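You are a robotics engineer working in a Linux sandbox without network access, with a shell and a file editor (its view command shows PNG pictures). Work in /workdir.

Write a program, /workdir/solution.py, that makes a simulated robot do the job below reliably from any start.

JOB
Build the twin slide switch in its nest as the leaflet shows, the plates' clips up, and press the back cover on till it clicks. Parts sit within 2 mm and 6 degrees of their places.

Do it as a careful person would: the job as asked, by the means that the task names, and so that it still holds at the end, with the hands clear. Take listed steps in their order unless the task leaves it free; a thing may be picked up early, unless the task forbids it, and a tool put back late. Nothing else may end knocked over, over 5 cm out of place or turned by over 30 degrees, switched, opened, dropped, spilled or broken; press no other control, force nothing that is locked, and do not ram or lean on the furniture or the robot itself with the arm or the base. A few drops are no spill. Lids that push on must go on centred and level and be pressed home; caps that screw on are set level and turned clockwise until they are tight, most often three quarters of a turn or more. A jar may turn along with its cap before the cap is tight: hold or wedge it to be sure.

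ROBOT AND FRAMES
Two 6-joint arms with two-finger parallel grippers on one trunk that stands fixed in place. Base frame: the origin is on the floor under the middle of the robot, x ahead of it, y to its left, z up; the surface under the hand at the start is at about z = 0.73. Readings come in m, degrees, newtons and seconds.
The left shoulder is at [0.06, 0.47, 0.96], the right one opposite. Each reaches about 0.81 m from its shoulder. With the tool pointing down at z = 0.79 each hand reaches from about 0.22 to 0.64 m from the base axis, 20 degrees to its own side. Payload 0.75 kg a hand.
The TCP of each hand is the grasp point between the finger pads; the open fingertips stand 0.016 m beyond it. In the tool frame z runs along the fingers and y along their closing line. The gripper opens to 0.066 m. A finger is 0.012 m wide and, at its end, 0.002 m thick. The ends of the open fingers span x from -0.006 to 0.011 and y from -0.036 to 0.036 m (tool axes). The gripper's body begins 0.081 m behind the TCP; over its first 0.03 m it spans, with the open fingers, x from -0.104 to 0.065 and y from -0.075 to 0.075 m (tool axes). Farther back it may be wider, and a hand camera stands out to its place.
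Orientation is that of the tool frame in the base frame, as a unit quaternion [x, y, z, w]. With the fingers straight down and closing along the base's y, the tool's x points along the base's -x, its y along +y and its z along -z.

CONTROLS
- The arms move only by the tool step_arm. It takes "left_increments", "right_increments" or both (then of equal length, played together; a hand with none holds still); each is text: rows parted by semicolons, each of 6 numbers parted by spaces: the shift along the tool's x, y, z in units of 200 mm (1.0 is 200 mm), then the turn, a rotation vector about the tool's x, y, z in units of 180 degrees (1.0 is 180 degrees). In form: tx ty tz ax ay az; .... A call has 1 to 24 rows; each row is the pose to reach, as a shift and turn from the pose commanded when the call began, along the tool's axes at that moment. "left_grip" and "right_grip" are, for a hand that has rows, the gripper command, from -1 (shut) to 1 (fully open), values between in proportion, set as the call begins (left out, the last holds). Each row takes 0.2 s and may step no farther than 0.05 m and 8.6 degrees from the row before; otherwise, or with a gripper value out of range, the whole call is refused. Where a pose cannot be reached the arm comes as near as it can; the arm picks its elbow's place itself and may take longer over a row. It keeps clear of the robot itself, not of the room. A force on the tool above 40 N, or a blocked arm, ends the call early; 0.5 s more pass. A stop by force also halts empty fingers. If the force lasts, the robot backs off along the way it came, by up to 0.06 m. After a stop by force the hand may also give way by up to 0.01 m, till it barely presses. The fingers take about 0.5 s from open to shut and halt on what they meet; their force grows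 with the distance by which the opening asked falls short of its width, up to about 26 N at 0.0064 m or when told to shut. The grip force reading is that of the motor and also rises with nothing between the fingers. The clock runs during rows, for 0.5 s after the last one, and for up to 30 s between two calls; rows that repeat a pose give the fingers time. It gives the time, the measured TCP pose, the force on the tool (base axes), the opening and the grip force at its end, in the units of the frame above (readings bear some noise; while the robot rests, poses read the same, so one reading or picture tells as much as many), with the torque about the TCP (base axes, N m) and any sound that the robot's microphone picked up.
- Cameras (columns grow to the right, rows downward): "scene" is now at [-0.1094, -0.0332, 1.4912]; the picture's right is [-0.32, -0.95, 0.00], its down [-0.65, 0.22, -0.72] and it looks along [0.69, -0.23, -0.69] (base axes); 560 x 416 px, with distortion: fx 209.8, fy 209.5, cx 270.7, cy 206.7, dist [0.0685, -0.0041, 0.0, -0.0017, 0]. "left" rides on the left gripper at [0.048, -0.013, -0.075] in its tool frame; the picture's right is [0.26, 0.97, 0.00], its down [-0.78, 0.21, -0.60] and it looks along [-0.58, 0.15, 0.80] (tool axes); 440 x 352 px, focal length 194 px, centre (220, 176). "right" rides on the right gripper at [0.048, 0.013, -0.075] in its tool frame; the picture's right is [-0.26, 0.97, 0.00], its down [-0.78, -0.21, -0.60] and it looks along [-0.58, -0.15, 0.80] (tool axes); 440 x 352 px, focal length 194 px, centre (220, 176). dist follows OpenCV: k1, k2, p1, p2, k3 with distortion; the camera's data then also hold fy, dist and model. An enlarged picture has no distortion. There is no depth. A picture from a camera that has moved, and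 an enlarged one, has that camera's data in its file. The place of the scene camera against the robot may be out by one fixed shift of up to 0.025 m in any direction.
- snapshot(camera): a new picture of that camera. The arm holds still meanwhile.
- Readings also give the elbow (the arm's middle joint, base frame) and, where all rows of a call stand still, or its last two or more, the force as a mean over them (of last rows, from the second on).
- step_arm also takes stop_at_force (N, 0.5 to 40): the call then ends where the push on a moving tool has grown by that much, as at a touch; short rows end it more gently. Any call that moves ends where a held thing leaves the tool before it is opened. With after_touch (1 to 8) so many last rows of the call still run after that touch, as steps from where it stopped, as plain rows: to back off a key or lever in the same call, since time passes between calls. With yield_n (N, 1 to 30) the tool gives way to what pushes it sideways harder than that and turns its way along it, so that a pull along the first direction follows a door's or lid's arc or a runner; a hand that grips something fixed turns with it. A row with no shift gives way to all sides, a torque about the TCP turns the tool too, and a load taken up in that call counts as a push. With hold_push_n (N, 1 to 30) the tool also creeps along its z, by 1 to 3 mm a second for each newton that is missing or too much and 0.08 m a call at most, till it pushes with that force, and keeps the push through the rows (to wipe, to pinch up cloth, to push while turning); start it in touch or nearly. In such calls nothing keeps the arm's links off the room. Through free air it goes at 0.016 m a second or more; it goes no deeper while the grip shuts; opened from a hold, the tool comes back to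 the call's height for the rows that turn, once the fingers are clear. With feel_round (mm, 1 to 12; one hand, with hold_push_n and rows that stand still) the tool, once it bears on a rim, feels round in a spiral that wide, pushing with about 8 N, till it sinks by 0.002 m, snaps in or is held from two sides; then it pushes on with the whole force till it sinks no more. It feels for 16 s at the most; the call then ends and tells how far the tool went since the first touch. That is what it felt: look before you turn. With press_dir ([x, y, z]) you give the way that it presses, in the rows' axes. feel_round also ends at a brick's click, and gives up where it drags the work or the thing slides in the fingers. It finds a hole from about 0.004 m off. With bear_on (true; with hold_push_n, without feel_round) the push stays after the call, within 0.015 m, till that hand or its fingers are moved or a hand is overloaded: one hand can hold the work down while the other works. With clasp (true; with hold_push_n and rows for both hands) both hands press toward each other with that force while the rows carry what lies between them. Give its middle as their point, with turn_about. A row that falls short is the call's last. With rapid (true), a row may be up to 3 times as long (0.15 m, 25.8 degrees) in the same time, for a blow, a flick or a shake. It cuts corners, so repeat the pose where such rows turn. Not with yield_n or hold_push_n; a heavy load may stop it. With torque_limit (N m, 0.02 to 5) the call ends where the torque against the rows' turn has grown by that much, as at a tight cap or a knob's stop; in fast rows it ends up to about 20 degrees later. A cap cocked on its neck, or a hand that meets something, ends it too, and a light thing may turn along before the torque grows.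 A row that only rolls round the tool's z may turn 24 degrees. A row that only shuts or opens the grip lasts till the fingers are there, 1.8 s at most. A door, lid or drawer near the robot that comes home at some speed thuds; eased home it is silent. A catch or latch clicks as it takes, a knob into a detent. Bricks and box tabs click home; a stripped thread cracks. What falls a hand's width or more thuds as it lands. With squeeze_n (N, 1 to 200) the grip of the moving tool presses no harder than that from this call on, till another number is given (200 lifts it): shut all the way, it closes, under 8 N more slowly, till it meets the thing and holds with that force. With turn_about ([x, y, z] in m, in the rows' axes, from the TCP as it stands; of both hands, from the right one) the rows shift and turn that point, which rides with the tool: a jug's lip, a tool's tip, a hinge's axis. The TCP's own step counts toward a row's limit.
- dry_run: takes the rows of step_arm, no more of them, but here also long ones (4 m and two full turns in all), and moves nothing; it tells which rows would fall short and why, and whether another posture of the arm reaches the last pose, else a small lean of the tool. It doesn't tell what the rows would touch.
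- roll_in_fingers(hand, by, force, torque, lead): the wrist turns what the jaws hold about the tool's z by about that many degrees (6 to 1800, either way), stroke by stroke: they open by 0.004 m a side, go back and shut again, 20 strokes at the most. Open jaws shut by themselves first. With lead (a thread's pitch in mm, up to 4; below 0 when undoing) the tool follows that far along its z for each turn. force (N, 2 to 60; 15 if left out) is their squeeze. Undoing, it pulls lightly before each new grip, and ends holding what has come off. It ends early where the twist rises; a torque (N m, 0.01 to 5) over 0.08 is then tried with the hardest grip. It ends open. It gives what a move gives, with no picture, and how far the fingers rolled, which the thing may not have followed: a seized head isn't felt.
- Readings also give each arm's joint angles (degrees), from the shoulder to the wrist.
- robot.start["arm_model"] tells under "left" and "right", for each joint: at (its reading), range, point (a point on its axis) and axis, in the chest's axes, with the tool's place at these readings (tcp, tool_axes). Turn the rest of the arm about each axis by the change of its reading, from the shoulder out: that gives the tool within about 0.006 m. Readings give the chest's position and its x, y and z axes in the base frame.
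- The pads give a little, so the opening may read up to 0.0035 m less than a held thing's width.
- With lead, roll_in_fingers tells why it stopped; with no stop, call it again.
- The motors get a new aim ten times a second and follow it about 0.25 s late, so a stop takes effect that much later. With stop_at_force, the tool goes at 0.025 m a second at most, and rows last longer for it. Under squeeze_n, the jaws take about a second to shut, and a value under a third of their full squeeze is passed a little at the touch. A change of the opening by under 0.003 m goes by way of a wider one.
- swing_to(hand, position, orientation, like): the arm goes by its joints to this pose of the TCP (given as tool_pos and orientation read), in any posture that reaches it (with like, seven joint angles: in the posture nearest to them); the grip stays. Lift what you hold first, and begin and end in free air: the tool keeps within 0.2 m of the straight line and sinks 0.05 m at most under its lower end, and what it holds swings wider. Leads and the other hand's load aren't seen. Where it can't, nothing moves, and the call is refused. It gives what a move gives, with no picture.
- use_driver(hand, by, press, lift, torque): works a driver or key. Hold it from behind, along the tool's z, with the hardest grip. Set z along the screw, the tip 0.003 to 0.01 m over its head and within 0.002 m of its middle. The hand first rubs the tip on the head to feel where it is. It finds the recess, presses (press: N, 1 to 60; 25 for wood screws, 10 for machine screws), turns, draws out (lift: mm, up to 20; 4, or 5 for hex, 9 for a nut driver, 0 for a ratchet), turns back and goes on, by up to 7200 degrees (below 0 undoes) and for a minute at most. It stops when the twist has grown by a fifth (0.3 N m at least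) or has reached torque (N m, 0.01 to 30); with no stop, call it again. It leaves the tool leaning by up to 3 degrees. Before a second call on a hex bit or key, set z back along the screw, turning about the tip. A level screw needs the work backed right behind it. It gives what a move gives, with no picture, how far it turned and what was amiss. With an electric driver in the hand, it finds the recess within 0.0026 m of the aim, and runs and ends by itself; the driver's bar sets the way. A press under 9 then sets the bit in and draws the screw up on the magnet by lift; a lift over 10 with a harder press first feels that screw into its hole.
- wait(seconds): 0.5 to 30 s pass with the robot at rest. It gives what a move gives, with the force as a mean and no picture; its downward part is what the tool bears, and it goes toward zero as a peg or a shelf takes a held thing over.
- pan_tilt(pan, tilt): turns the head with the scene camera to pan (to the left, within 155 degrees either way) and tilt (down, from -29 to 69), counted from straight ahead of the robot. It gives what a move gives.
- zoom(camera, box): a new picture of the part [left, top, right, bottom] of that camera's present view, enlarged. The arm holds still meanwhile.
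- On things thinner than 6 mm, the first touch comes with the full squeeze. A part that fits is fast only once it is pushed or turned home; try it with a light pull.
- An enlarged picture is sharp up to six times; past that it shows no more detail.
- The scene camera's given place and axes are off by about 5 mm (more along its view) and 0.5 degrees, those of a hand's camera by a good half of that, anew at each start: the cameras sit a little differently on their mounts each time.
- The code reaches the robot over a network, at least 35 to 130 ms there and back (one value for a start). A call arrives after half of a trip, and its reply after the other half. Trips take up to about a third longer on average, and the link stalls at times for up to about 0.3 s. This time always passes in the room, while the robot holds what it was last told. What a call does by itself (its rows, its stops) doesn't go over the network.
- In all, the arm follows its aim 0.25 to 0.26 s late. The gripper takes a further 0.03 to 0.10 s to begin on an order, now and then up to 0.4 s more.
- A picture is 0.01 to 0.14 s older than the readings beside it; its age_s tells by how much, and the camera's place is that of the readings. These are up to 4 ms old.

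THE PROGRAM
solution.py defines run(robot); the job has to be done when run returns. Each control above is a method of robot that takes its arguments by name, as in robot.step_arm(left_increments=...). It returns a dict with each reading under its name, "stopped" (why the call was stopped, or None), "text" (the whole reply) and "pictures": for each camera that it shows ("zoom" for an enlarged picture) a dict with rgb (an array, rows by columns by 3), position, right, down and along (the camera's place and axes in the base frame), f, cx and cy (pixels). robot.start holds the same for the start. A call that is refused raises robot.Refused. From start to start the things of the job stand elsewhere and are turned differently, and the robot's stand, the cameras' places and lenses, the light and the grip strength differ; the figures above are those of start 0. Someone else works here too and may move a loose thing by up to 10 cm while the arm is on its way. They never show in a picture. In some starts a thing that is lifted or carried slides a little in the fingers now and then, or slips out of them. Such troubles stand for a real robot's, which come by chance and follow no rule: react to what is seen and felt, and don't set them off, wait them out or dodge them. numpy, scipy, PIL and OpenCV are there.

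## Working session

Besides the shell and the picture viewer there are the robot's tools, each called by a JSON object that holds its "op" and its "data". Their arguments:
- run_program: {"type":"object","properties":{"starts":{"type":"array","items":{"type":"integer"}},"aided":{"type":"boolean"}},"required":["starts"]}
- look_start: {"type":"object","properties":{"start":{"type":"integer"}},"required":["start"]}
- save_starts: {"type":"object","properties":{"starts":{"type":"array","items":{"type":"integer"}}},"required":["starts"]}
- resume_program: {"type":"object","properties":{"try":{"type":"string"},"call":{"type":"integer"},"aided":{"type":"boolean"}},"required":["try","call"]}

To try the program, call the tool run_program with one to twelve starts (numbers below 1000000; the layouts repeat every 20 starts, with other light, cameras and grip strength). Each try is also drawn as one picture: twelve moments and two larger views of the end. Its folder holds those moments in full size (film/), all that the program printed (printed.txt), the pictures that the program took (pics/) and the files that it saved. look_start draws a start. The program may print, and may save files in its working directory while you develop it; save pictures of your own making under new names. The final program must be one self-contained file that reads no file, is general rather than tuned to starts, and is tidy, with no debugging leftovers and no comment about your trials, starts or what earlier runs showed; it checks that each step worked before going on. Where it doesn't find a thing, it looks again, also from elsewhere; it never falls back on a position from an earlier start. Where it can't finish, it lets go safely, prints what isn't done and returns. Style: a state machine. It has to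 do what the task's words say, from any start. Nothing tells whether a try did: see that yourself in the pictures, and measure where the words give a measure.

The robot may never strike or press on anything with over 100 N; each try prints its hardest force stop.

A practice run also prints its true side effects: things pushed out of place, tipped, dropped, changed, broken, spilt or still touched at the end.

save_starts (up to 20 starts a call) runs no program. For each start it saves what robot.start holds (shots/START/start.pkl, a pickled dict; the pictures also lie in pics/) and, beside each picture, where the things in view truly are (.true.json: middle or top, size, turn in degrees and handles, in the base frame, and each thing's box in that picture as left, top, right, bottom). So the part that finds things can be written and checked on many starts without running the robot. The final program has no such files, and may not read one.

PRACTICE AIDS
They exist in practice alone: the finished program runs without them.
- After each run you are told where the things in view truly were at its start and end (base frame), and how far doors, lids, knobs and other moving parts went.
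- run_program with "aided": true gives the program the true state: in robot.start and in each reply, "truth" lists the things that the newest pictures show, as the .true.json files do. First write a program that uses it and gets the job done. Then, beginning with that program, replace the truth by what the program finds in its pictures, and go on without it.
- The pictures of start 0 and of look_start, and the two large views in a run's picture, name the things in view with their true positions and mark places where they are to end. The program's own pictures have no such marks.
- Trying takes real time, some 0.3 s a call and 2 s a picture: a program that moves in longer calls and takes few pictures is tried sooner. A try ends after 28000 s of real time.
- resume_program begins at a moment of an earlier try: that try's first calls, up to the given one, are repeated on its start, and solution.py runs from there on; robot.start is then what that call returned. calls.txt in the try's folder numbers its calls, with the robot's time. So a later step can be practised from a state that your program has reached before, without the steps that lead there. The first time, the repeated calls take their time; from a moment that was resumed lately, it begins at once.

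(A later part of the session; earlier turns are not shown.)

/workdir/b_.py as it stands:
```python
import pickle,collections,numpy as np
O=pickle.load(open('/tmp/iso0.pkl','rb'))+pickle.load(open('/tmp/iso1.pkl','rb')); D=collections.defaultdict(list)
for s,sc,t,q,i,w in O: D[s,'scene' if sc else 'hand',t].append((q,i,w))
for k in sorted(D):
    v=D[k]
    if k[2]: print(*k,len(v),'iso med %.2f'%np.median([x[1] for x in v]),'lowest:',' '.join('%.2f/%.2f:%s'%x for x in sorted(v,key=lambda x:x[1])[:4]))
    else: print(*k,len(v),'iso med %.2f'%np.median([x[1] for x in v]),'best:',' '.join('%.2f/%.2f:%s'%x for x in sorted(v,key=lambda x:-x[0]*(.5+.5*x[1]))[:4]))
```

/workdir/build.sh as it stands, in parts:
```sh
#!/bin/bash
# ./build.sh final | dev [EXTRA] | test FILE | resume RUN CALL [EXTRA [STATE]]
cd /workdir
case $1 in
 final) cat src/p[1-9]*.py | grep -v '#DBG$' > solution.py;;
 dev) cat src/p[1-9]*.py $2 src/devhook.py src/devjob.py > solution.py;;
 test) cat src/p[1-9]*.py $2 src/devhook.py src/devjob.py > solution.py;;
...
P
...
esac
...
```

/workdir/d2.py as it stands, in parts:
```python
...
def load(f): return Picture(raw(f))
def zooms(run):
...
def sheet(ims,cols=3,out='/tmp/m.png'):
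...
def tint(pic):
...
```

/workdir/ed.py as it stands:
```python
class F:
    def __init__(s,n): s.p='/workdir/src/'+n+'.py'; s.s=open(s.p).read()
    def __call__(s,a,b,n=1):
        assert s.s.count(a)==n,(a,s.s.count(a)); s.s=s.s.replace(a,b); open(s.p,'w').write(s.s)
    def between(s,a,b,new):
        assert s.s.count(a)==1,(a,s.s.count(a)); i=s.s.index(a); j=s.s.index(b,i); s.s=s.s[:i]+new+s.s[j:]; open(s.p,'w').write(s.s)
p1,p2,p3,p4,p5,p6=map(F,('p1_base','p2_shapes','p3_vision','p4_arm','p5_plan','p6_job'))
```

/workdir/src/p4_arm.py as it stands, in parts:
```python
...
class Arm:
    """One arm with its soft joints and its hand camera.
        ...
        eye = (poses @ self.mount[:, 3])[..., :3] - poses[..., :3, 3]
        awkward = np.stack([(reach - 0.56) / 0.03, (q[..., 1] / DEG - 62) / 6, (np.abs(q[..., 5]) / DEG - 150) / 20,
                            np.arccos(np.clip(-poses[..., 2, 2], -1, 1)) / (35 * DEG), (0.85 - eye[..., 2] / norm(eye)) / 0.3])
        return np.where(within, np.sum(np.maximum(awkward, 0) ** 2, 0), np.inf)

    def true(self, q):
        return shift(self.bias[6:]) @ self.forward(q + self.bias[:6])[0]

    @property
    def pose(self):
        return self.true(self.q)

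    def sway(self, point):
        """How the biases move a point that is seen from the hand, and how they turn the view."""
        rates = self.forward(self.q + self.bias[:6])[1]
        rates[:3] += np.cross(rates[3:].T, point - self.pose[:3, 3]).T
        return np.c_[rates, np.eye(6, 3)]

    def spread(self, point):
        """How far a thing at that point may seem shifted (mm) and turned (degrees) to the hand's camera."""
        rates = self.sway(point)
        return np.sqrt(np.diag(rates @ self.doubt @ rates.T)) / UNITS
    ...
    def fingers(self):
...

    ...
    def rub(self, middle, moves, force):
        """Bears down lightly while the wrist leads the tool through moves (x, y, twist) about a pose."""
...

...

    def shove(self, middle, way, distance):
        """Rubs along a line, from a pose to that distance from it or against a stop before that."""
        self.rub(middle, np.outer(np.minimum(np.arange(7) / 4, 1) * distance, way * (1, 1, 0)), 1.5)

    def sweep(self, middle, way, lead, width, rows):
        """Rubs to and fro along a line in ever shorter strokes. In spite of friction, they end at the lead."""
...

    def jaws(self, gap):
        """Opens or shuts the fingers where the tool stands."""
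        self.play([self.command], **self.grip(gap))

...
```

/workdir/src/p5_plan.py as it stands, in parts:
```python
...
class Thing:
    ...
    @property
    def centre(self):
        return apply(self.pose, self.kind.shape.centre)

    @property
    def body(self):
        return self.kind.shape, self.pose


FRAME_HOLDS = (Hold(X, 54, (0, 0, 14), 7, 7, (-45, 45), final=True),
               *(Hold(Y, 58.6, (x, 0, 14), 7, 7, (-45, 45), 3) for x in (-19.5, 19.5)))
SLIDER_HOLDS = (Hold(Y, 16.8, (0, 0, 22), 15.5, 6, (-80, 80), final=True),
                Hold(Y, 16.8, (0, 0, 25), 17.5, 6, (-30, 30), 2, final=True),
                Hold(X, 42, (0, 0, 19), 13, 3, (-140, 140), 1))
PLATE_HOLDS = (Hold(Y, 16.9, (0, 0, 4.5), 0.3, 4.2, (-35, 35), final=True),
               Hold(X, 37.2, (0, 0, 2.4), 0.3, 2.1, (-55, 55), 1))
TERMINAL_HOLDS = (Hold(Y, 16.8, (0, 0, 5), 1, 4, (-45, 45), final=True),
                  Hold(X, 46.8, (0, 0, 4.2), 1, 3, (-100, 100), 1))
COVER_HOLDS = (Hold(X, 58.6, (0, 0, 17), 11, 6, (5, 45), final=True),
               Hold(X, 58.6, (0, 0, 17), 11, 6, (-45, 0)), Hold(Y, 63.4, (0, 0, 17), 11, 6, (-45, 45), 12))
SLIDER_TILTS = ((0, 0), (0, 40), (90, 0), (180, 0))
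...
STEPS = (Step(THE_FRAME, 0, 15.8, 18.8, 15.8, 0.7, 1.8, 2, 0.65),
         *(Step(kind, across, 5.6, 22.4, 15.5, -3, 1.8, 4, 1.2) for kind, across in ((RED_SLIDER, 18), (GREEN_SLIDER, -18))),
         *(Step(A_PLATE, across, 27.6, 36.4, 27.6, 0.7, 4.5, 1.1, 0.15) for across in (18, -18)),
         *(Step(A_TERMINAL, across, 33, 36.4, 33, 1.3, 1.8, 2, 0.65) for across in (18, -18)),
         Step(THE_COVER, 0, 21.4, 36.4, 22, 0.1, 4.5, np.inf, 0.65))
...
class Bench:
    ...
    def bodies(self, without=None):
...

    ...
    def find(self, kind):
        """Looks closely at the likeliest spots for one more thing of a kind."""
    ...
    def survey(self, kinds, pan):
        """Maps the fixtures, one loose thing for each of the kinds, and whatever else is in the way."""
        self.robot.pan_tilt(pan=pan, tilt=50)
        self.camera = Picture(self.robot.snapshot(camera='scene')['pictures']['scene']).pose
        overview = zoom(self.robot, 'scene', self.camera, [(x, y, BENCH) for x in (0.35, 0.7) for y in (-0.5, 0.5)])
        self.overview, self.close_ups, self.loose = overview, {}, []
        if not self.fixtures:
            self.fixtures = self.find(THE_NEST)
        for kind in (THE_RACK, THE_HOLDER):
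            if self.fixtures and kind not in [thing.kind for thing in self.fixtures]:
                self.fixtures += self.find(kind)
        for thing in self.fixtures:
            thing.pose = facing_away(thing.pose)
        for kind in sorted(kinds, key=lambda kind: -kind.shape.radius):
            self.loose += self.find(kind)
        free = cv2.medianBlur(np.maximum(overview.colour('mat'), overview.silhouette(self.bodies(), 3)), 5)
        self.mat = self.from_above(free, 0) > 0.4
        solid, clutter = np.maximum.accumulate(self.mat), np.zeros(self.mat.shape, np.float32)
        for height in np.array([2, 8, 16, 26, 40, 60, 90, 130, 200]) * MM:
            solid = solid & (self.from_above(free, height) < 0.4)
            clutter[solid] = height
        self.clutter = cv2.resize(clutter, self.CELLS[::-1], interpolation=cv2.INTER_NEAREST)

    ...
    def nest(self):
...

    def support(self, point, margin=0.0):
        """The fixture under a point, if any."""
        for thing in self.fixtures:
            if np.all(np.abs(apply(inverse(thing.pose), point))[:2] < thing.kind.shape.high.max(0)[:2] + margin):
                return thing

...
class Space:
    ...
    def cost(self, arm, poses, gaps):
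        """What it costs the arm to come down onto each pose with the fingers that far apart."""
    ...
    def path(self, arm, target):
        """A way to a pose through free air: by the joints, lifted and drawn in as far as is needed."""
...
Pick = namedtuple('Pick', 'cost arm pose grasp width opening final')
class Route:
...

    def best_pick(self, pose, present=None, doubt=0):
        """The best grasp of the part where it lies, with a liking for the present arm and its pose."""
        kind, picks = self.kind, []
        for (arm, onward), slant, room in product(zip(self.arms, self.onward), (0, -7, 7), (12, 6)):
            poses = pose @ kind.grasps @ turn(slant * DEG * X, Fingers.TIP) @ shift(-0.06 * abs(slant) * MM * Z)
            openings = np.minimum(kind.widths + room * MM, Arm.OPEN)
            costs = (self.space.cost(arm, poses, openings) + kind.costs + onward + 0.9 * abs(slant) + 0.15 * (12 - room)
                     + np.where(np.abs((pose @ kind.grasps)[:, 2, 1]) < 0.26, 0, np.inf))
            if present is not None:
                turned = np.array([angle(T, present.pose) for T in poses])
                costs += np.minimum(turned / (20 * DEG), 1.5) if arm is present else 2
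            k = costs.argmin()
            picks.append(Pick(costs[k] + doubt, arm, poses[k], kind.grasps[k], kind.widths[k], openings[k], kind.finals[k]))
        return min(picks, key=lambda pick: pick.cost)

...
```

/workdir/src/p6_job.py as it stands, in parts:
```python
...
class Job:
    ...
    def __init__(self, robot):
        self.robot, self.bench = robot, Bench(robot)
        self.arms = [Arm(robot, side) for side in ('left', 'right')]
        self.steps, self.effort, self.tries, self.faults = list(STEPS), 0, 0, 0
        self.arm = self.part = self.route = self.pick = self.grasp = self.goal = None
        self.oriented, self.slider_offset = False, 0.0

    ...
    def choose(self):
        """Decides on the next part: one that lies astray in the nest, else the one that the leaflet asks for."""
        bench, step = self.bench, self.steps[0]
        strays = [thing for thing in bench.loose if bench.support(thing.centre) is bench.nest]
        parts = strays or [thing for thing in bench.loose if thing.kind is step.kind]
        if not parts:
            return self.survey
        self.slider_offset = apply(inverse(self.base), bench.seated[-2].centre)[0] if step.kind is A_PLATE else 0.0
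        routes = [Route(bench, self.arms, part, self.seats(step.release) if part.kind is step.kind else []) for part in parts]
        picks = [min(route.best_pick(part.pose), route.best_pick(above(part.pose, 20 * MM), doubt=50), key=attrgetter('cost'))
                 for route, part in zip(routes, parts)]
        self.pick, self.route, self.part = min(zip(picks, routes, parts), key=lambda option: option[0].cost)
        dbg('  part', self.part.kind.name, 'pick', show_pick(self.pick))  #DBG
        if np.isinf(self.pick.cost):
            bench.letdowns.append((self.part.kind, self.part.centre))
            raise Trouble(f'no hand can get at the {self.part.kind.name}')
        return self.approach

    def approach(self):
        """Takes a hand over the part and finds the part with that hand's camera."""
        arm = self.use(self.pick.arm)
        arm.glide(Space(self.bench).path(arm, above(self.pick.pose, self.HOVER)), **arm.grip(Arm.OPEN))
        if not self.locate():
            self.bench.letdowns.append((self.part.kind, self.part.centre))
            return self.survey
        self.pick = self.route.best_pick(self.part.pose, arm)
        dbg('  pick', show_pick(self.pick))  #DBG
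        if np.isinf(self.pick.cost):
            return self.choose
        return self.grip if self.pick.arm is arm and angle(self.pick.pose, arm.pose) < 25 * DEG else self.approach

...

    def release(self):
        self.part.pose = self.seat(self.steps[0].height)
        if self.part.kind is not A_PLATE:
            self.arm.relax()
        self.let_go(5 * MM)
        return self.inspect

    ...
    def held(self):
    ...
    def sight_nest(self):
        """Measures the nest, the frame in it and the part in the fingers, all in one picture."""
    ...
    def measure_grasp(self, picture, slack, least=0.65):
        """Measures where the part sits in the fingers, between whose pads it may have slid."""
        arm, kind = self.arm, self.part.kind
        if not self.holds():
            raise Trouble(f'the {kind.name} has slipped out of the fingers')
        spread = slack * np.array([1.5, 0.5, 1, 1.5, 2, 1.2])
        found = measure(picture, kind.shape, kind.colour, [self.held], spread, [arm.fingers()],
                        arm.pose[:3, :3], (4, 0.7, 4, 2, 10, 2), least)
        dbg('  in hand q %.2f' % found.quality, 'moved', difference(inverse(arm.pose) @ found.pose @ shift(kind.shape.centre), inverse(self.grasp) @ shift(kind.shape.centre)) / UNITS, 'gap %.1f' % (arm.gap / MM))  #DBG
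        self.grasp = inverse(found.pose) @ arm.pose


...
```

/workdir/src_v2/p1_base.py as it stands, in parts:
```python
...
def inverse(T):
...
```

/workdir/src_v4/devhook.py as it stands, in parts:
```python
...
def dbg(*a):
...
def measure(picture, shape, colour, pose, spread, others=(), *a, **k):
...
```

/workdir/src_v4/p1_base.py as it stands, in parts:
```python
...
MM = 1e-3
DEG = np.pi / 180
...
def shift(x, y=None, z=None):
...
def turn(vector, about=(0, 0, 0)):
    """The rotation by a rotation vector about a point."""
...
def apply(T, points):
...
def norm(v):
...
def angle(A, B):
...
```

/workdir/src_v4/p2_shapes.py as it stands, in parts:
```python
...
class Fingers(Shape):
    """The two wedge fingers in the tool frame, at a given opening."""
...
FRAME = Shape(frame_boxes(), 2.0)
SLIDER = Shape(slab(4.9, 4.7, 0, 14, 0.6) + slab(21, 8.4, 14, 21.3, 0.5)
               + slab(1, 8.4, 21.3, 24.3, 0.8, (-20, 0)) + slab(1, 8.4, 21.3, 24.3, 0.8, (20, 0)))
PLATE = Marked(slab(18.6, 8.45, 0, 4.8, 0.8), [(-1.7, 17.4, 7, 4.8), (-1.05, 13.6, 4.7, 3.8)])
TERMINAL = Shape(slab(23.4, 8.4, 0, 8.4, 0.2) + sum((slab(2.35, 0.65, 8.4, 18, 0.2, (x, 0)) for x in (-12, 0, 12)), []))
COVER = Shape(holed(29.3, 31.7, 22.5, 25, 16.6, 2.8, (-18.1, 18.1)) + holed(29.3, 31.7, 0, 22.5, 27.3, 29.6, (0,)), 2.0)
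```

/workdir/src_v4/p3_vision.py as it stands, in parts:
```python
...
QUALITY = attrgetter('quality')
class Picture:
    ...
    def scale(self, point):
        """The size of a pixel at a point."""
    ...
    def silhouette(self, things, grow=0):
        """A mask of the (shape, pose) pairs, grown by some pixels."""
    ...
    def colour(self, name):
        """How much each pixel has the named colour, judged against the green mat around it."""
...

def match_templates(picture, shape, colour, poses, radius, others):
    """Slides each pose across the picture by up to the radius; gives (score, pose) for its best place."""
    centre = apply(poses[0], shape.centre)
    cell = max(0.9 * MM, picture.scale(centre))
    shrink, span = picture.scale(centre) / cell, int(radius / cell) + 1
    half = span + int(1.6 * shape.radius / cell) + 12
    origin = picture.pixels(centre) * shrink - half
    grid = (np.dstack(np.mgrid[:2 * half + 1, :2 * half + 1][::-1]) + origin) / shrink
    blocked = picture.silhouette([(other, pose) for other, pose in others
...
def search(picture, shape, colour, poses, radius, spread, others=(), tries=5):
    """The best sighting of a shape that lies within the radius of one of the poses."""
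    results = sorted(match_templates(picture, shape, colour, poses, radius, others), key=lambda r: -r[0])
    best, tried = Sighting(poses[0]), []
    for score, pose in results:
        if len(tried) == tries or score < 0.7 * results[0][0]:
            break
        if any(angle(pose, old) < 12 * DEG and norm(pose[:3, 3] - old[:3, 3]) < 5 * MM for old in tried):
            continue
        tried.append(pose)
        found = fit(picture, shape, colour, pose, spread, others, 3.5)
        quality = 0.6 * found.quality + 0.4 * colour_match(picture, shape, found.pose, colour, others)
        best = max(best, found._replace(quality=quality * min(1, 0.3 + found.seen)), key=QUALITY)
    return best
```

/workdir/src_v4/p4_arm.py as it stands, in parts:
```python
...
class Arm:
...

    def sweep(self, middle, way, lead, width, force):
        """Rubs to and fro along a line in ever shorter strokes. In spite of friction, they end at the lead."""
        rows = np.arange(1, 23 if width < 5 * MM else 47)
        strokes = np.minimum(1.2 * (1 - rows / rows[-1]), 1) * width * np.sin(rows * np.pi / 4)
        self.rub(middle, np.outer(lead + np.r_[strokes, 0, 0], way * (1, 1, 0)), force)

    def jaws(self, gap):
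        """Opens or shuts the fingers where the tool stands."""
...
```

```bash
cd /workdir; export OMP_NUM_THREADS=1 OPENBLAS_NUM_THREADS=1; cat > c_.py <<'E'
from ed import *
p3("greenish = (tone[..., 1] < -0.07) & (tone[..., 1] > -0.36) & (tone[..., 2] < -0.03)","greenish = (np.abs(tone[..., 1] + tone[..., 2] + 0.34) < 0.12) & (tone[..., 1] < 0.05) & (tone[..., 2] < -0.03)")
E
python3 c_.py; cat > a_.py <<'E'
from d2 import *
def sh(n): return Fingers(n[1]) if isinstance(n,tuple) else globals()[n]
def isolation(picture, shape, pose, others):
    band = max(2 * MM / picture.scale(apply(pose, shape.centre)), 2)
    ring = picture.silhouette([(shape, pose)], 2.5 * band) & ~picture.silhouette([(shape, pose)], band)
    return np.maximum(picture.colour('mat'), picture.silhouette(others, band))[ring].sum() / max(ring.sum(), 1)
out=[]
for run in [r for r in sorted(os.listdir('runs')) if r[:3] in ('028','029','030')][int(sys.argv[1])::2]:
    L=pickle.load(open(f'runs/{run}/log.pkl','rb')); Zs=dict(zip([n for n,c in enumerate(L['calls']) if c[0]=='zoom'],zooms(run))); P={}
    best={}
    for r in L['fits']:
        if r['kind']!='search' or r['q']<.35: continue
        cam=L['calls'][r['tag']][1]['camera']; k=(r['tag'],r['shape'])+(tuple(np.round(r['pose'][:2,3]/.02)) if cam=='scene' else ())
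        if r['shape']=='NEST' and cam!='scene' and r['tag']%5: continue
        if k not in best or r['q']>best[k]['q']: best[k]=r
    for r in best.values():
        if r['tag'] not in P: P={r['tag']:load(Zs[r['tag']])}
        pic=P[r['tag']]; pic.pose=r['cam']; s=sh(r['shape']); c=apply(r['pose'],s.centre); call=L['calls'][r['tag']]
        nm=dict(FRAME='frame',SLIDER='slider',PLATE='switch plate',TERMINAL='terminal',COVER='cover').get(r['shape'])
        if nm: true=any(nm in t['name'] and norm((t['centre']-c)[:2])<.03 for t in call[2].get('truth',[]))
        else: true=r['q']>.62 or call[1]['camera']!='scene'
        out.append((r['shape'],call[1]['camera']=='scene',true,r['q'],isolation(pic,s,r['pose'],[(sh(n),T) for n,T in r['others']]),run[9:]+'@%d'%r['tag']))
pickle.dump(out,open(f'/tmp/iso{sys.argv[1]}.pkl','wb'))
E
python3 a_.py 0 & python3 a_.py 1; wait; python3 b_.py | grep -E "hand|PLATE"; cat > c_.py <<'E'
from d2 import *
ims=[]
for a in '028_start18@373 029_start37@372 029_start37@301 029_start37@150 029_start37@315'.split():
    run,tag=a.split('@'); L=pickle.load(open(f'runs/{run}/log.pkl','rb')); Zs=dict(zip([n for n,c in enumerate(L['calls']) if c[0]=='zoom'],zooms(run)))
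    p=load(Zs[int(tag)]); ims.append(cv2.resize(np.r_[p.rgb.astype(np.uint8),tint(p)],(300,480)))
sheet(ims,5)
E
python3 c_.py
```

```text
COVER hand True 94 iso med 0.97 lowest: 0.74/0.95:4053@431 0.77/0.95:2041@458 0.75/0.95:21@387 0.59/0.95:37@372
FRAME hand True 60 iso med 1.00 lowest: 0.66/0.86:7055@45 0.78/0.98:7055@42 0.75/1.00:3046@70 0.72/1.00:36@71
HOLDER hand True 24 iso med 0.97 lowest: 0.83/0.95:1040@26 0.85/0.95:39@26 0.85/0.96:16@27 0.84/0.96:19@27
NEST hand True 135 iso med 1.00 lowest: 0.71/0.84:32@445 0.46/0.93:1040@740 0.74/0.94:3046@400 0.56/0.97:36@460
PLATE hand False 2 iso med 0.40 best: 0.46/0.37:1040@266 0.39/0.43:1040@269
PLATE hand True 197 iso med 1.00 lowest: 0.90/1.00:11@138 0.94/1.00:11@141 0.88/1.00:11@173 0.90/1.00:11@176
PLATE scene False 170 iso med 0.44 best: 0.57/0.61:7055@208 0.58/0.54:19@14 0.52/0.61:7055@17 0.52/0.60:7055@208
PLATE scene True 91 iso med 1.00 lowest: 0.77/0.95:7055@208 0.83/1.00:39@14 0.71/1.00:11@14 0.86/1.00:11@14
RACK hand True 81 iso med 1.00 lowest: 0.60/0.96:8078@35 0.76/0.99:12@204 0.73/1.00:1040@35 0.69/1.00:3046@194
SLIDER hand True 187 iso med 1.00 lowest: 0.54/0.90:1040@112 0.80/0.93:25@161 0.85/0.93:7055@106 0.77/0.94:25@158
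TERMINAL hand True 112 iso med 1.00 lowest: 0.88/1.00:6064@279 0.90/1.00:6064@308 0.87/1.00:36@409 0.89/1.00:3046@469
```

View /tmp/m.png

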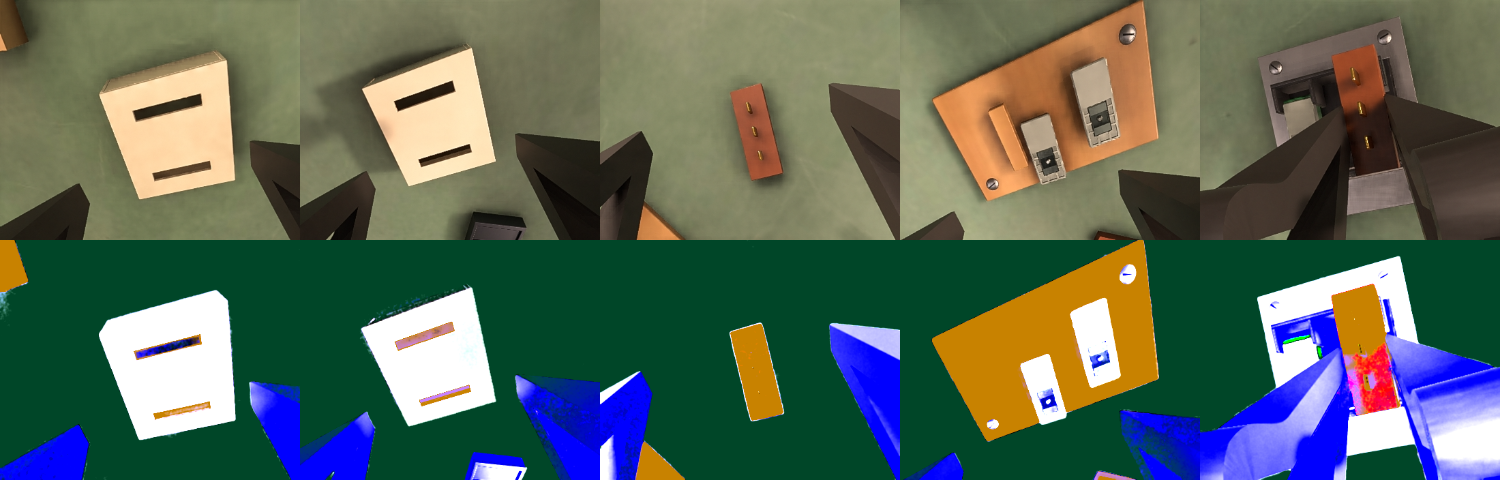

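```bash
cd /workdir; export OMP_NUM_THREADS=1 OPENBLAS_NUM_THREADS=1; cat > c_.py <<'E'
from ed import *
p3('''def match_templates(''','''def isolation(picture, shape, pose, others):
    """The share of bare mat and known things around the shape; it is small for a piece of something larger."""
    band = max(2 * MM / picture.scale(apply(pose, shape.centre)), 2)
    ring = picture.silhouette([(shape, pose)], 2.5 * band) & ~picture.silhouette([(shape, pose)], band)
    return np.r_[np.maximum(picture.colour('mat'), picture.silhouette(others, band))[ring], 1].mean()


def match_templates(''')
p3('''min(1, 0.3 + found.seen)), key=QUALITY)
    return best
''','''min(1, 0.3 + found.seen)), key=QUALITY)
    return best._replace(quality=best.quality * min(1, isolation(picture, shape, best.pose, others) / 0.85))
''')
# centring
p4.between('    def shove(self','    def jaws(self','''    def sweep(self, middle, way, lead, width, force):
        """Rubs to and fro along a line in ever shorter strokes. In spite of friction, they end at the lead."""
        rows = np.arange(1, 23 if width < 5 * MM else 47)
        strokes = np.minimum(1.2 * (1 - rows / rows[-1]), 1) * width * np.sin(rows * np.pi / 4)
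        self.rub(middle, np.outer(lead + np.r_[strokes, 0, 0], way * (1, 1, 0)), force)

''')
p6.between('    def centre(self):','    def release(self):','''    def centre(self):
        """Sweeps a plate along its channel, so that it drops between the lips of its slider and takes that along.
        As this may shift the frame, the frame is measured anew before gentler strokes bring both to its middle."""
        arm, self.slider_offset, lead = self.arm, 0.0, 0.0
        seat = self.seat(self.steps[0].release + min(self.standing, 1))
        arm.sweep(seat @ self.grasp, seat[:3, 0], 0, 7.5 * MM, 1.5)
        dbg('  CENTRE wide %.1f at %.1f' % (apply(inverse(seat), self.held[:3, 3])[0] / MM, self.standing))  #DBG
        self.sight_nest()
        seat = self.seat(self.steps[0].release + self.standing)
        for attempt in range(8):
            off = apply(inverse(seat), self.held[:3, 3])[0]
            dbg('  CENTRE off %.1f at %.1f' % (off / MM, self.standing))  #DBG
            if abs(off) < (0.3 + 0.04 * attempt) * MM:
                break
            lead -= 0.5 * off
            arm.sweep(seat @ self.grasp, seat[:3, 0], lead, 3.2 * MM, 0.6)
        return self.release

''')
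p6('''        found = measure(picture, kind.shape, kind.colour, [self.held], spread, [arm.fingers()],
''','''        found = measure(picture, kind.shape, kind.colour, [self.held], spread, [arm.fingers()] + self.bench.bodies(),
''')
p5("0.7, 4.5, 1.1, 0.15)","0.7, 4.5, 0.9, 0.15)")
# loyalty
p5('''    def best_pick(self, pose, present=None, doubt=0):
        """The best grasp of the part where it lies, with a liking for the present arm and its pose."""
''','''    def best_pick(self, pose, present=None, liking=0, doubt=0):
        """The best grasp of the part where it lies, with some liking for the present arm and its pose."""
''')
p5('''        for (arm, onward), slant, room in product(zip(self.arms, self.onward), (0, -7, 7), (12, 6)):
            poses = pose @ kind.grasps @ turn(slant * DEG * X, Fingers.TIP) @ shift(-0.06 * abs(slant) * MM * Z)
            openings = np.minimum(kind.widths + room * MM, Arm.OPEN)
            costs = (self.space.cost(arm, poses, openings) + kind.costs + onward + 0.9 * abs(slant) + 0.15 * (12 - room)
                     + np.where(np.abs((pose @ kind.grasps)[:, 2, 1]) < 0.26, 0, np.inf))
            if present is not None:
                turned = np.array([angle(T, present.pose) for T in poses])
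                costs += np.minimum(turned / (20 * DEG), 1.5) if arm is present else 2
            k = costs.argmin()
            picks.append(Pick(costs[k] + doubt, arm, poses[k], kind.grasps[k], kind.widths[k], openings[k], kind.finals[k]))
''','''        level = np.where(np.abs((pose @ kind.grasps)[:, 2, 1]) < 0.26, 0, np.inf)
        for (arm, onward), slant in product(zip(self.arms, self.onward), (0, -7, 7)):
            poses = pose @ kind.grasps @ turn(slant * DEG * X, Fingers.TIP) @ shift(-0.06 * abs(slant) * MM * Z)
            change = np.minimum([angle(T, arm.pose) / (20 * DEG) for T in poses], 1.5) if arm is present else 2
            extra = level + kind.costs + onward + 0.9 * abs(slant) + liking * change + doubt
            shut = self.space.cost(arm, poses, kind.widths + 4 * MM)
            for room in (12, 6):
                openings = np.minimum(kind.widths + room * MM, Arm.OPEN)
                costs = np.maximum(self.space.cost(arm, poses, openings), shut) + extra + 0.15 * (12 - room)
                k = costs.argmin()
                picks.append(Pick(costs[k], arm, poses[k], kind.grasps[k], kind.widths[k], openings[k], kind.finals[k]))
''')
p6("self.steps, self.effort, self.tries, self.faults = list(STEPS), 0, 0, 0","self.steps, self.effort, self.looks, self.tries, self.faults = list(STEPS), 0, 0, 0, 0")
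p6('''no hand can get at the {self.part.kind.name}')
''','''no hand can get at the {self.part.kind.name}')
        self.looks = 0
''')
p6('''            self.bench.letdowns.append((self.part.kind, self.part.centre))
            return self.survey
        self.pick = self.route.best_pick(self.part.pose, arm)
''','''            self.bench.letdowns.append((self.part.kind, self.part.centre))
            self.bench.loose.remove(self.part)
            return self.survey
        self.looks += 1
        self.pick = self.route.best_pick(self.part.pose, arm, self.looks ** 2)
''')
# the survey keeps what lies in the nest
p5('''        self.overview, self.close_ups, self.loose = overview, {}, []
''','''        self.overview, self.close_ups, self.loose = overview, {}, self.strays
''')
p5('''        for kind in sorted(kinds, key=lambda kind: -kind.shape.radius):
            self.loose += self.find(kind)
''','''        for kind in sorted(kinds, key=lambda kind: -kind.shape.radius):
            if sum(thing.kind is kind for thing in self.loose) < kinds.count(kind):
                self.loose += self.find(kind)
''')
p5('''    def support(self, point''','''    @property
    def strays(self):
        """The loose things that lie in the nest."""
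        return [thing for thing in self.loose if self.support(thing.centre) is self.nest]

    def support(self, point''')
p5('''"""Maps the fixtures, one loose thing for each of the kinds, and whatever else is in the way."""''','''"""Maps the fixtures, one loose thing for each of the kinds, and whatever else is in the way.
        Things in the nest are hard to see from afar and stay on the map."""''')
p6('''        strays = [thing for thing in bench.loose if bench.support(thing.centre) is bench.nest]
        parts = strays or''','''        parts = bench.strays or''')
E
python3 c_.py; ./build.sh dev; cat cover_map.py; cat > mv.py <<'E'
# things that were moved by someone
import pickle,numpy as np,sys,os
for r in sys.argv[1:]:
    if not os.path.exists(f'runs/{r}/log.pkl'): continue
    L=pickle.load(open(f'runs/{r}/log.pkl','rb')); last={}
    for n,c in enumerate(L['calls']):
        for x in c[2].get('truth',[]):
            if x['name'] in('terminal block','staked switch plate'): continue
            p=np.array(x['centre']); o=last.get(x['name']); last[x['name']]=x
            if o and 'spring' not in x['name'] and 'pillar' not in x['name'] and np.linalg.norm(p-o['centre'])>.015 and min(np.linalg.norm(np.array(c[2].get(s+'_tool_pos',[9,9,9]))-p) for s in('left','right'))>.03 and p[2]<.75 and o['centre'][2]<.75:
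                print(r,n,c[0],x['name'],o['centre'],o['yaw'],o['tilt'],'->',x['centre'],x['yaw'],x['tilt'])
E
python3 mv.py $(ls runs | grep -E '^0(2[6789]|30)')
```

```text
 1690 11393 90962 solution.py
from d2 import *
import d2,io,zlib
def thaw(blob):
    class U(pickle.Unpickler):
        def persistent_load(s,k): return (lambda *a: None) if k=='Pick' else eval(k,vars(d2),{'robot':None})
    return U(io.BytesIO(zlib.decompress(blob))).load()
L=pickle.load(open('runs/028_start5/log.pkl','rb')); J=thaw([s for s in L['states'] if s[1]=='orient'][0][2])
B=Bench(None); sp=Space(B)
for kind in (THE_FRAME,THE_COVER,RED_SLIDER,A_TERMINAL):
    print(kind.name,'(worst cost over headings / number of headings with none); y=0,.1,...,.55')
    for x in (0.24,0.26,0.28,0.30,0.34,0.5,0.58,0.62,0.66):
        o='%.2f'%x
        for y in (0,0.1,0.2,0.3,0.35,0.4,0.45,0.5,0.55):
            cs=[]
            for pose in kind.lying(np.array([x,y,BENCH]),kind.rests[:1],15):
                c=np.inf
                for arm in J.arms:
                    for slant in (0,-7,7):
                        P=pose@kind.grasps@turn(slant*DEG*X,Fingers.TIP)@shift(-0.06*abs(slant)*MM*Z)
                        c=min(c,(sp.cost(arm,P,np.minimum(kind.widths+6*MM,.066))+kind.costs+.9*abs(slant)).min())
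                cs.append(c)
            cs=np.array(cs); o+=' %4.0f/%-2s'%(cs[np.isfinite(cs)].max(initial=0),np.isinf(cs).sum() or '')
        print(o)
026_start13 39 step_arm slide switch frame [0.505, 0.199, 0.74] 163.0 0 -> [0.409, 0.221, 0.74] 161.0 0
027_start15 70 step_arm red slider [0.545, 0.15, 0.742] -141.0 0 -> [0.505, 0.191, 0.738] -172.0 90
027_start2 39 step_arm slide switch frame [0.31, -0.069, 0.74] 56.0 0 -> [0.346, -0.105, 0.74] 55.0 0
027_start3 66 step_arm slide switch frame [0.325, -0.006, 0.74] 179.0 0 -> [0.317, -0.066, 0.74] 179.0 0
027_start4 312 step_arm back cover [0.484, -0.356, 0.742] -154.0 0 -> [0.425, -0.338, 0.742] -164.0 0
028_start11 321 step_arm back cover [0.386, 0.135, 0.742] 35.0 0 -> [0.376, 0.198, 0.742] 31.0 0
028_start11 322 step_arm back cover [0.376, 0.198, 0.742] 31.0 0 -> [0.371, 0.231, 0.742] 31.0 0
029_start36 102 step_arm red slider [0.361, -0.155, 0.742] 5.0 0 -> [0.396, -0.219, 0.737] 5.0 74
```

```bash
cd /workdir; cat > c_.py <<'E'
from ed import *
p6('''        self.sight_nest()
        seat = self.seat(self.steps[0].release + self.standing)
        for attempt''','''        self.sight_nest()
        if self.standing > step.margin:
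            return self.align
        seat = self.seat(step.release + self.standing)
        for attempt''')
p6('''        arm, self.slider_offset, lead = self.arm, 0.0, 0.0
        seat = self.seat(self.steps[0].release + min(self.standing, 1))''','''        arm, step, self.slider_offset, lead = self.arm, self.steps[0], 0.0, 0.0
        seat = self.seat(step.release + min(self.standing, 1))''')
E
python3 c_.py; ./build.sh dev
```

```text
 1692 11401 91035 solution.py
```

{"op": "run_program", "data": {"starts": [11102,12207,13311,14412,15516,16617,17709,18805], "aided": true}}

```text
start 11102: the program ran to its end; ended at 729 s after 391 calls; force stops 0; side effects: none; picture: runs/031_start11102/film.png
truly, at the start (base frame, m): slide switch frame middle [0.31, -0.069, 0.74], turned 56.0 degrees; green slider middle [0.596, 0.107, 0.742], turned -168.0 degrees; red slider middle [0.436, 0.153, 0.742], turned -10.0 degrees; staked switch plate middle [0.483, -0.117, 0.742], turned -101.0 degrees; terminal block middle [0.414, 0.083, 0.739], turned 94.0 degrees; staked switch plate middle [0.518, -0.118, 0.746], turned -92.0 degrees; terminal block middle [0.594, -0.1, 0.739], turned -172.0 degrees; back cover middle [0.546, -0.371, 0.742], turned 16.0 degrees
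truly, at the end (base frame, m): slide switch frame middle [0.49, 0.021, 0.756], turned -90.0 degrees; green slider middle [0.471, 0.021, 0.748], turned 90.0 degrees; red slider middle [0.508, 0.021, 0.748], turned -90.0 degrees; staked switch plate middle [0.472, 0.021, 0.76], turned -90.0 degrees; terminal block middle [0.508, 0.02, 0.772], turned 90.0 degrees; terminal block middle [0.472, 0.02, 0.772], turned -90.0 degrees; back cover middle [0.49, 0.021, 0.763], turned 90.0 degrees; die spring middle [0.46, -0.695, 0.752], turned -90.0 degrees; nest insert middle [0.465, -0.395, 0.737], turned -94.0 degrees; die spring middle [0.46, -0.76, 0.752], turned -90.0 degrees
The switch is built and its cover has clicked home.

start 12207: the program ran to its end; ended at 770 s after 426 calls; force stops 0; side effects: none; picture: runs/031_start12207/film.png
truly, at the start (base frame, m): slide switch frame middle [0.484, 0.238, 0.74], turned -74.0 degrees; green slider middle [0.55, 0.421, 0.742], turned -25.0 degrees; red slider middle [0.395, 0.088, 0.742], turned 46.0 degrees; staked switch plate middle [0.481, 0.002, 0.743], turned -88.0 degrees; terminal block middle [0.584, -0.123, 0.739], turned 17.0 degrees; staked switch plate middle [0.519, -0.005, 0.746], turned -90.0 degrees; terminal block middle [0.481, -0.233, 0.739], turned 180.0 degrees; back cover middle [0.294, 0.056, 0.742], turned -139.0 degrees; nest insert middle [0.465, -0.295, 0.737], turned -94.0 degrees
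truly, at the end (base frame, m): slide switch frame middle [0.491, 0.12, 0.756], turned 90.0 degrees; red slider middle [0.509, 0.119, 0.748], turned 90.0 degrees; terminal block middle [0.473, 0.12, 0.772], turned -90.0 degrees; terminal block middle [0.508, 0.12, 0.772], turned -90.0 degrees; back cover middle [0.491, 0.12, 0.763], turned 90.0 degrees; die spring middle [0.46, -0.595, 0.752], turned -90.0 degrees; die spring middle [0.46, -0.66, 0.752], turned -90.0 degrees; nest insert middle [0.465, -0.295, 0.737], turned -94.0 degrees; punch plate middle [0.56, -0.635, 0.743], turned -87.0 degrees
The switch is built and its cover has clicked home.

start 13311: the program ran to its end; ended at 621 s after 380 calls; force stops 0; side effects: none; picture: runs/031_start13311/film.png
truly, at the start (base frame, m): slide switch frame middle [0.605, 0.277, 0.74], turned 93.0 degrees; green slider middle [0.466, 0.36, 0.742], turned 162.0 degrees; red slider middle [0.423, 0.305, 0.742], turned -78.0 degrees; staked switch plate middle [0.483, 0.083, 0.743], turned -99.0 degrees; terminal block middle [0.542, -0.146, 0.739], turned -124.0 degrees; staked switch plate middle [0.519, 0.095, 0.746], turned -90.0 degrees; terminal block middle [0.576, 0.13, 0.739], turned -85.0 degrees; back cover middle [0.386, 0.135, 0.742], turned 35.0 degrees; nest insert middle [0.465, -0.195, 0.737], turned -94.0 degrees; guide pillar middle [0.65, -0.14, 0.78], turned -90.0 degrees; guide pillar middle [0.65, -0.18, 0.78], turned -90.0 degrees; staking punch middle [0.65, -0.22, 0.758], turned -90.0 degrees; staking punch middle [0.65, -0.26, 0.758], turned -90.0 degrees
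truly, at the end (base frame, m): slide switch frame middle [0.491, 0.22, 0.756], turned -90.0 degrees; green slider middle [0.473, 0.22, 0.748], turned -90.0 degrees; red slider middle [0.508, 0.22, 0.748], turned 90.0 degrees; staked switch plate middle [0.473, 0.22, 0.76], turned -90.0 degrees; terminal block middle [0.473, 0.22, 0.772], turned 90.0 degrees; terminal block middle [0.508, 0.22, 0.772], turned -90.0 degrees; back cover middle [0.491, 0.22, 0.763], turned 90.0 degrees; die spring middle [0.46, -0.56, 0.752], turned -90.0 degrees; die spring middle [0.46, -0.495, 0.752], turned -90.0 degrees; punch plate middle [0.56, -0.535, 0.743], turned -87.0 degrees
The switch is built and its cover has clicked home.

start 14412: the program ran to its end; ended at 711 s after 429 calls; force stops 0; side effects: none; picture: runs/031_start14412/film.png
truly, at the start (base frame, m): slide switch frame middle [0.378, 0.023, 0.74], turned 101.0 degrees; green slider middle [0.477, 0.228, 0.742], turned -149.0 degrees; red slider middle [0.464, -0.145, 0.742], turned 58.0 degrees; staked switch plate middle [0.471, -0.205, 0.746], turned -90.0 degrees; terminal block middle [0.474, -0.349, 0.739], turned 18.0 degrees; staked switch plate middle [0.503, -0.201, 0.738], turned -89.0 degrees; terminal block middle [0.405, -0.293, 0.739], turned 35.0 degrees; back cover middle [0.294, -0.349, 0.742], turned -66.0 degrees; nest insert middle [0.465, -0.495, 0.737], turned -94.0 degrees; guide pillar middle [0.65, -0.44, 0.78], turned -90.0 degrees; guide pillar middle [0.65, -0.48, 0.78], turned -90.0 degrees; staking punch middle [0.65, -0.52, 0.758], turned -90.0 degrees; staking punch middle [0.65, -0.56, 0.758], turned -90.0 degrees; leaflet middle [0.761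, -0.177, 0.863], turned -104.0 degrees
truly, at the end (base frame, m): slide switch frame middle [0.491, -0.08, 0.756], turned 90.0 degrees; green slider middle [0.472, -0.08, 0.748], turned -90.0 degrees; terminal block middle [0.473, -0.079, 0.772], turned -90.0 degrees; terminal block middle [0.508, -0.08, 0.772], turned -90.0 degrees; back cover middle [0.491, -0.08, 0.763], turned 90.0 degrees; nest insert middle [0.465, -0.495, 0.737], turned -94.0 degrees; die spring middle [0.46, -0.795, 0.752], turned -90.0 degrees
The switch is built and its cover has clicked home.

start 15516: the program ran to its end; ended at 706 s after 404 calls; force stops 0; side effects: none; picture: runs/031_start15516/film.png
truly, at the start (base frame, m): slide switch frame middle [0.448, 0.277, 0.74], turned 127.0 degrees; green slider middle [0.567, -0.134, 0.742], turned -137.0 degrees; red slider middle [0.361, -0.155, 0.742], turned 5.0 degrees; staked switch plate middle [0.471, -0.205, 0.746], turned -90.0 degrees; terminal block middle [0.574, 0.026, 0.739], turned 110.0 degrees; staked switch plate middle [0.506, -0.195, 0.738], turned -93.0 degrees; terminal block middle [0.573, -0.319, 0.739], turned 86.0 degrees; back cover middle [0.302, -0.41, 0.742], turned -122.0 degrees; nest insert middle [0.465, -0.495, 0.737], turned -94.0 degrees; guide pillar middle [0.65, -0.44, 0.78], turned -90.0 degrees; leaflet middle [0.732, -0.139, 0.863], turned -95.0 degrees; guide pillar middle [0.65, -0.48, 0.78], turned -90.0 degrees; staking punch middle [0.65, -0.52, 0.758], turned -90.0 degrees; staking punch middle [0.65, -0.56, 0.758], turned -90.0 degrees
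truly, at the end (base frame, m): slide switch frame middle [0.49, -0.08, 0.756], turned 90.0 degrees; red slider middle [0.508, -0.079, 0.748], turned 90.0 degrees; staked switch plate middle [0.508, -0.079, 0.76], turned -90.0 degrees; terminal block middle [0.619, -0.012, 0.739], turned 109.0 degrees; staked switch plate middle [0.472, -0.08, 0.76], turned -90.0 degrees; terminal block middle [0.509, -0.079, 0.772], turned 90.0 degrees; back cover middle [0.302, -0.41, 0.742], turned -122.0 degrees; nest insert middle [0.465, -0.495, 0.737], turned -94.0 degrees; die spring middle [0.46, -0.795, 0.752], turned -90.0 degrees
Not done: seating the terminal block, seating the back cover, pressing the cover home

start 16617: the program ran to its end; ended at 739 s after 410 calls; force stops 0; side effects: none; picture: runs/031_start16617/film.png
truly, at the start (base frame, m): slide switch frame middle [0.394, 0.32, 0.74], turned -167.0 degrees; green slider middle [0.583, 0.335, 0.742], turned 167.0 degrees; red slider middle [0.408, 0.057, 0.742], turned -94.0 degrees; staked switch plate middle [0.487, -0.119, 0.738], turned -92.0 degrees; terminal block middle [0.601, 0.103, 0.739], turned 147.0 degrees; staked switch plate middle [0.519, -0.105, 0.746], turned -90.0 degrees; terminal block middle [0.517, -0.209, 0.739], turned 144.0 degrees; back cover middle [0.408, -0.283, 0.742], turned -157.0 degrees
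truly, at the end (base frame, m): slide switch frame middle [0.49, 0.02, 0.756], turned -90.0 degrees; green slider middle [0.473, 0.021, 0.748], turned 90.0 degrees; red slider middle [0.509, 0.019, 0.748], turned -90.0 degrees; terminal block middle [0.473, 0.02, 0.772], turned 90.0 degrees; terminal block middle [0.508, 0.02, 0.772], turned -90.0 degrees; back cover middle [0.49, 0.02, 0.763], turned -90.0 degrees; die spring middle [0.46, -0.695, 0.752], turned -90.0 degrees; nest insert middle [0.465, -0.395, 0.737], turned -94.0 degrees; die spring middle [0.46, -0.76, 0.752], turned -90.0 degrees
The switch is built and its cover has clicked home.

start 17709: the program ran to its end; ended at 923 s after 547 calls; force stops 0; side effects: none; picture: runs/031_start17709/film.png
truly, at the start (base frame, m): slide switch frame middle [0.376, 0.111, 0.74], turned -35.0 degrees; green slider middle [0.605, 0.135, 0.742], turned 59.0 degrees; red slider middle [0.417, 0.286, 0.742], turned 38.0 degrees; staked switch plate middle [0.487, -0.057, 0.738], turned -87.0 degrees; terminal block middle [0.582, -0.1, 0.739], turned 24.0 degrees; staked switch plate middle [0.519, -0.055, 0.746], turned -90.0 degrees; terminal block middle [0.355, -0.005, 0.739], turned 138.0 degrees; back cover middle [0.379, -0.096, 0.742], turned -151.0 degrees; nest insert middle [0.465, -0.345, 0.737], turned -94.0 degrees; guide pillar middle [0.65, -0.29, 0.78], turned -90.0 degrees; guide pillar middle [0.65, -0.33, 0.78], turned -90.0 degrees
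truly, at the end (base frame, m): slide switch frame middle [0.49, 0.07, 0.756], turned -90.0 degrees; green slider middle [0.472, 0.07, 0.748], turned 90.0 degrees; red slider middle [0.508, 0.069, 0.748], turned 90.0 degrees; staked switch plate middle [0.508, 0.069, 0.76], turned -90.0 degrees; terminal block middle [0.473, 0.07, 0.772], turned 90.0 degrees; staked switch plate middle [0.473, 0.07, 0.76], turned -90.0 degrees; terminal block middle [0.508, 0.07, 0.772], turned 90.0 degrees; back cover middle [0.49, 0.07, 0.763], turned -90.0 degrees; die spring middle [0.46, -0.645, 0.752], turned -90.0 degrees; die spring middle [0.46, -0.71, 0.752], turned -90.0 degrees; nest insert middle [0.465, -0.345, 0.737], turned -94.0 degrees
The switch is built and its cover has clicked home.

start 18805: the program ran to its end; ended at 751 s after 446 calls; force stops 0; side effects: none; picture: runs/031_start18805/film.png
truly, at the start (base frame, m): slide switch frame middle [0.257, 0.137, 0.74], turned -173.0 degrees; green slider middle [0.458, 0.322, 0.742], turned 149.0 degrees; red slider middle [0.557, -0.015, 0.742], turned -12.0 degrees; staked switch plate middle [0.472, -0.111, 0.746], turned -86.0 degrees; terminal block middle [0.351, 0.013, 0.739], turned -102.0 degrees; staked switch plate middle [0.519, -0.105, 0.746], turned -90.0 degrees; terminal block middle [0.326, -0.114, 0.739], turned -81.0 degrees; back cover middle [0.542, -0.221, 0.742], turned 134.0 degrees
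truly, at the end (base frame, m): slide switch frame middle [0.49, 0.02, 0.756], turned -90.0 degrees; staked switch plate middle [0.508, 0.02, 0.76], turned -90.0 degrees; terminal block middle [0.508, 0.019, 0.772], turned -90.0 degrees; terminal block middle [0.473, 0.02, 0.772], turned -90.0 degrees; back cover middle [0.49, 0.02, 0.763], turned 90.0 degrees; die spring middle [0.46, -0.695, 0.752], turned -90.0 degrees; nest insert middle [0.465, -0.395, 0.737], turned -94.0 degrees; die spring middle [0.46, -0.76, 0.752], turned -90.0 degrees
The switch is built and its cover has clicked home.
```

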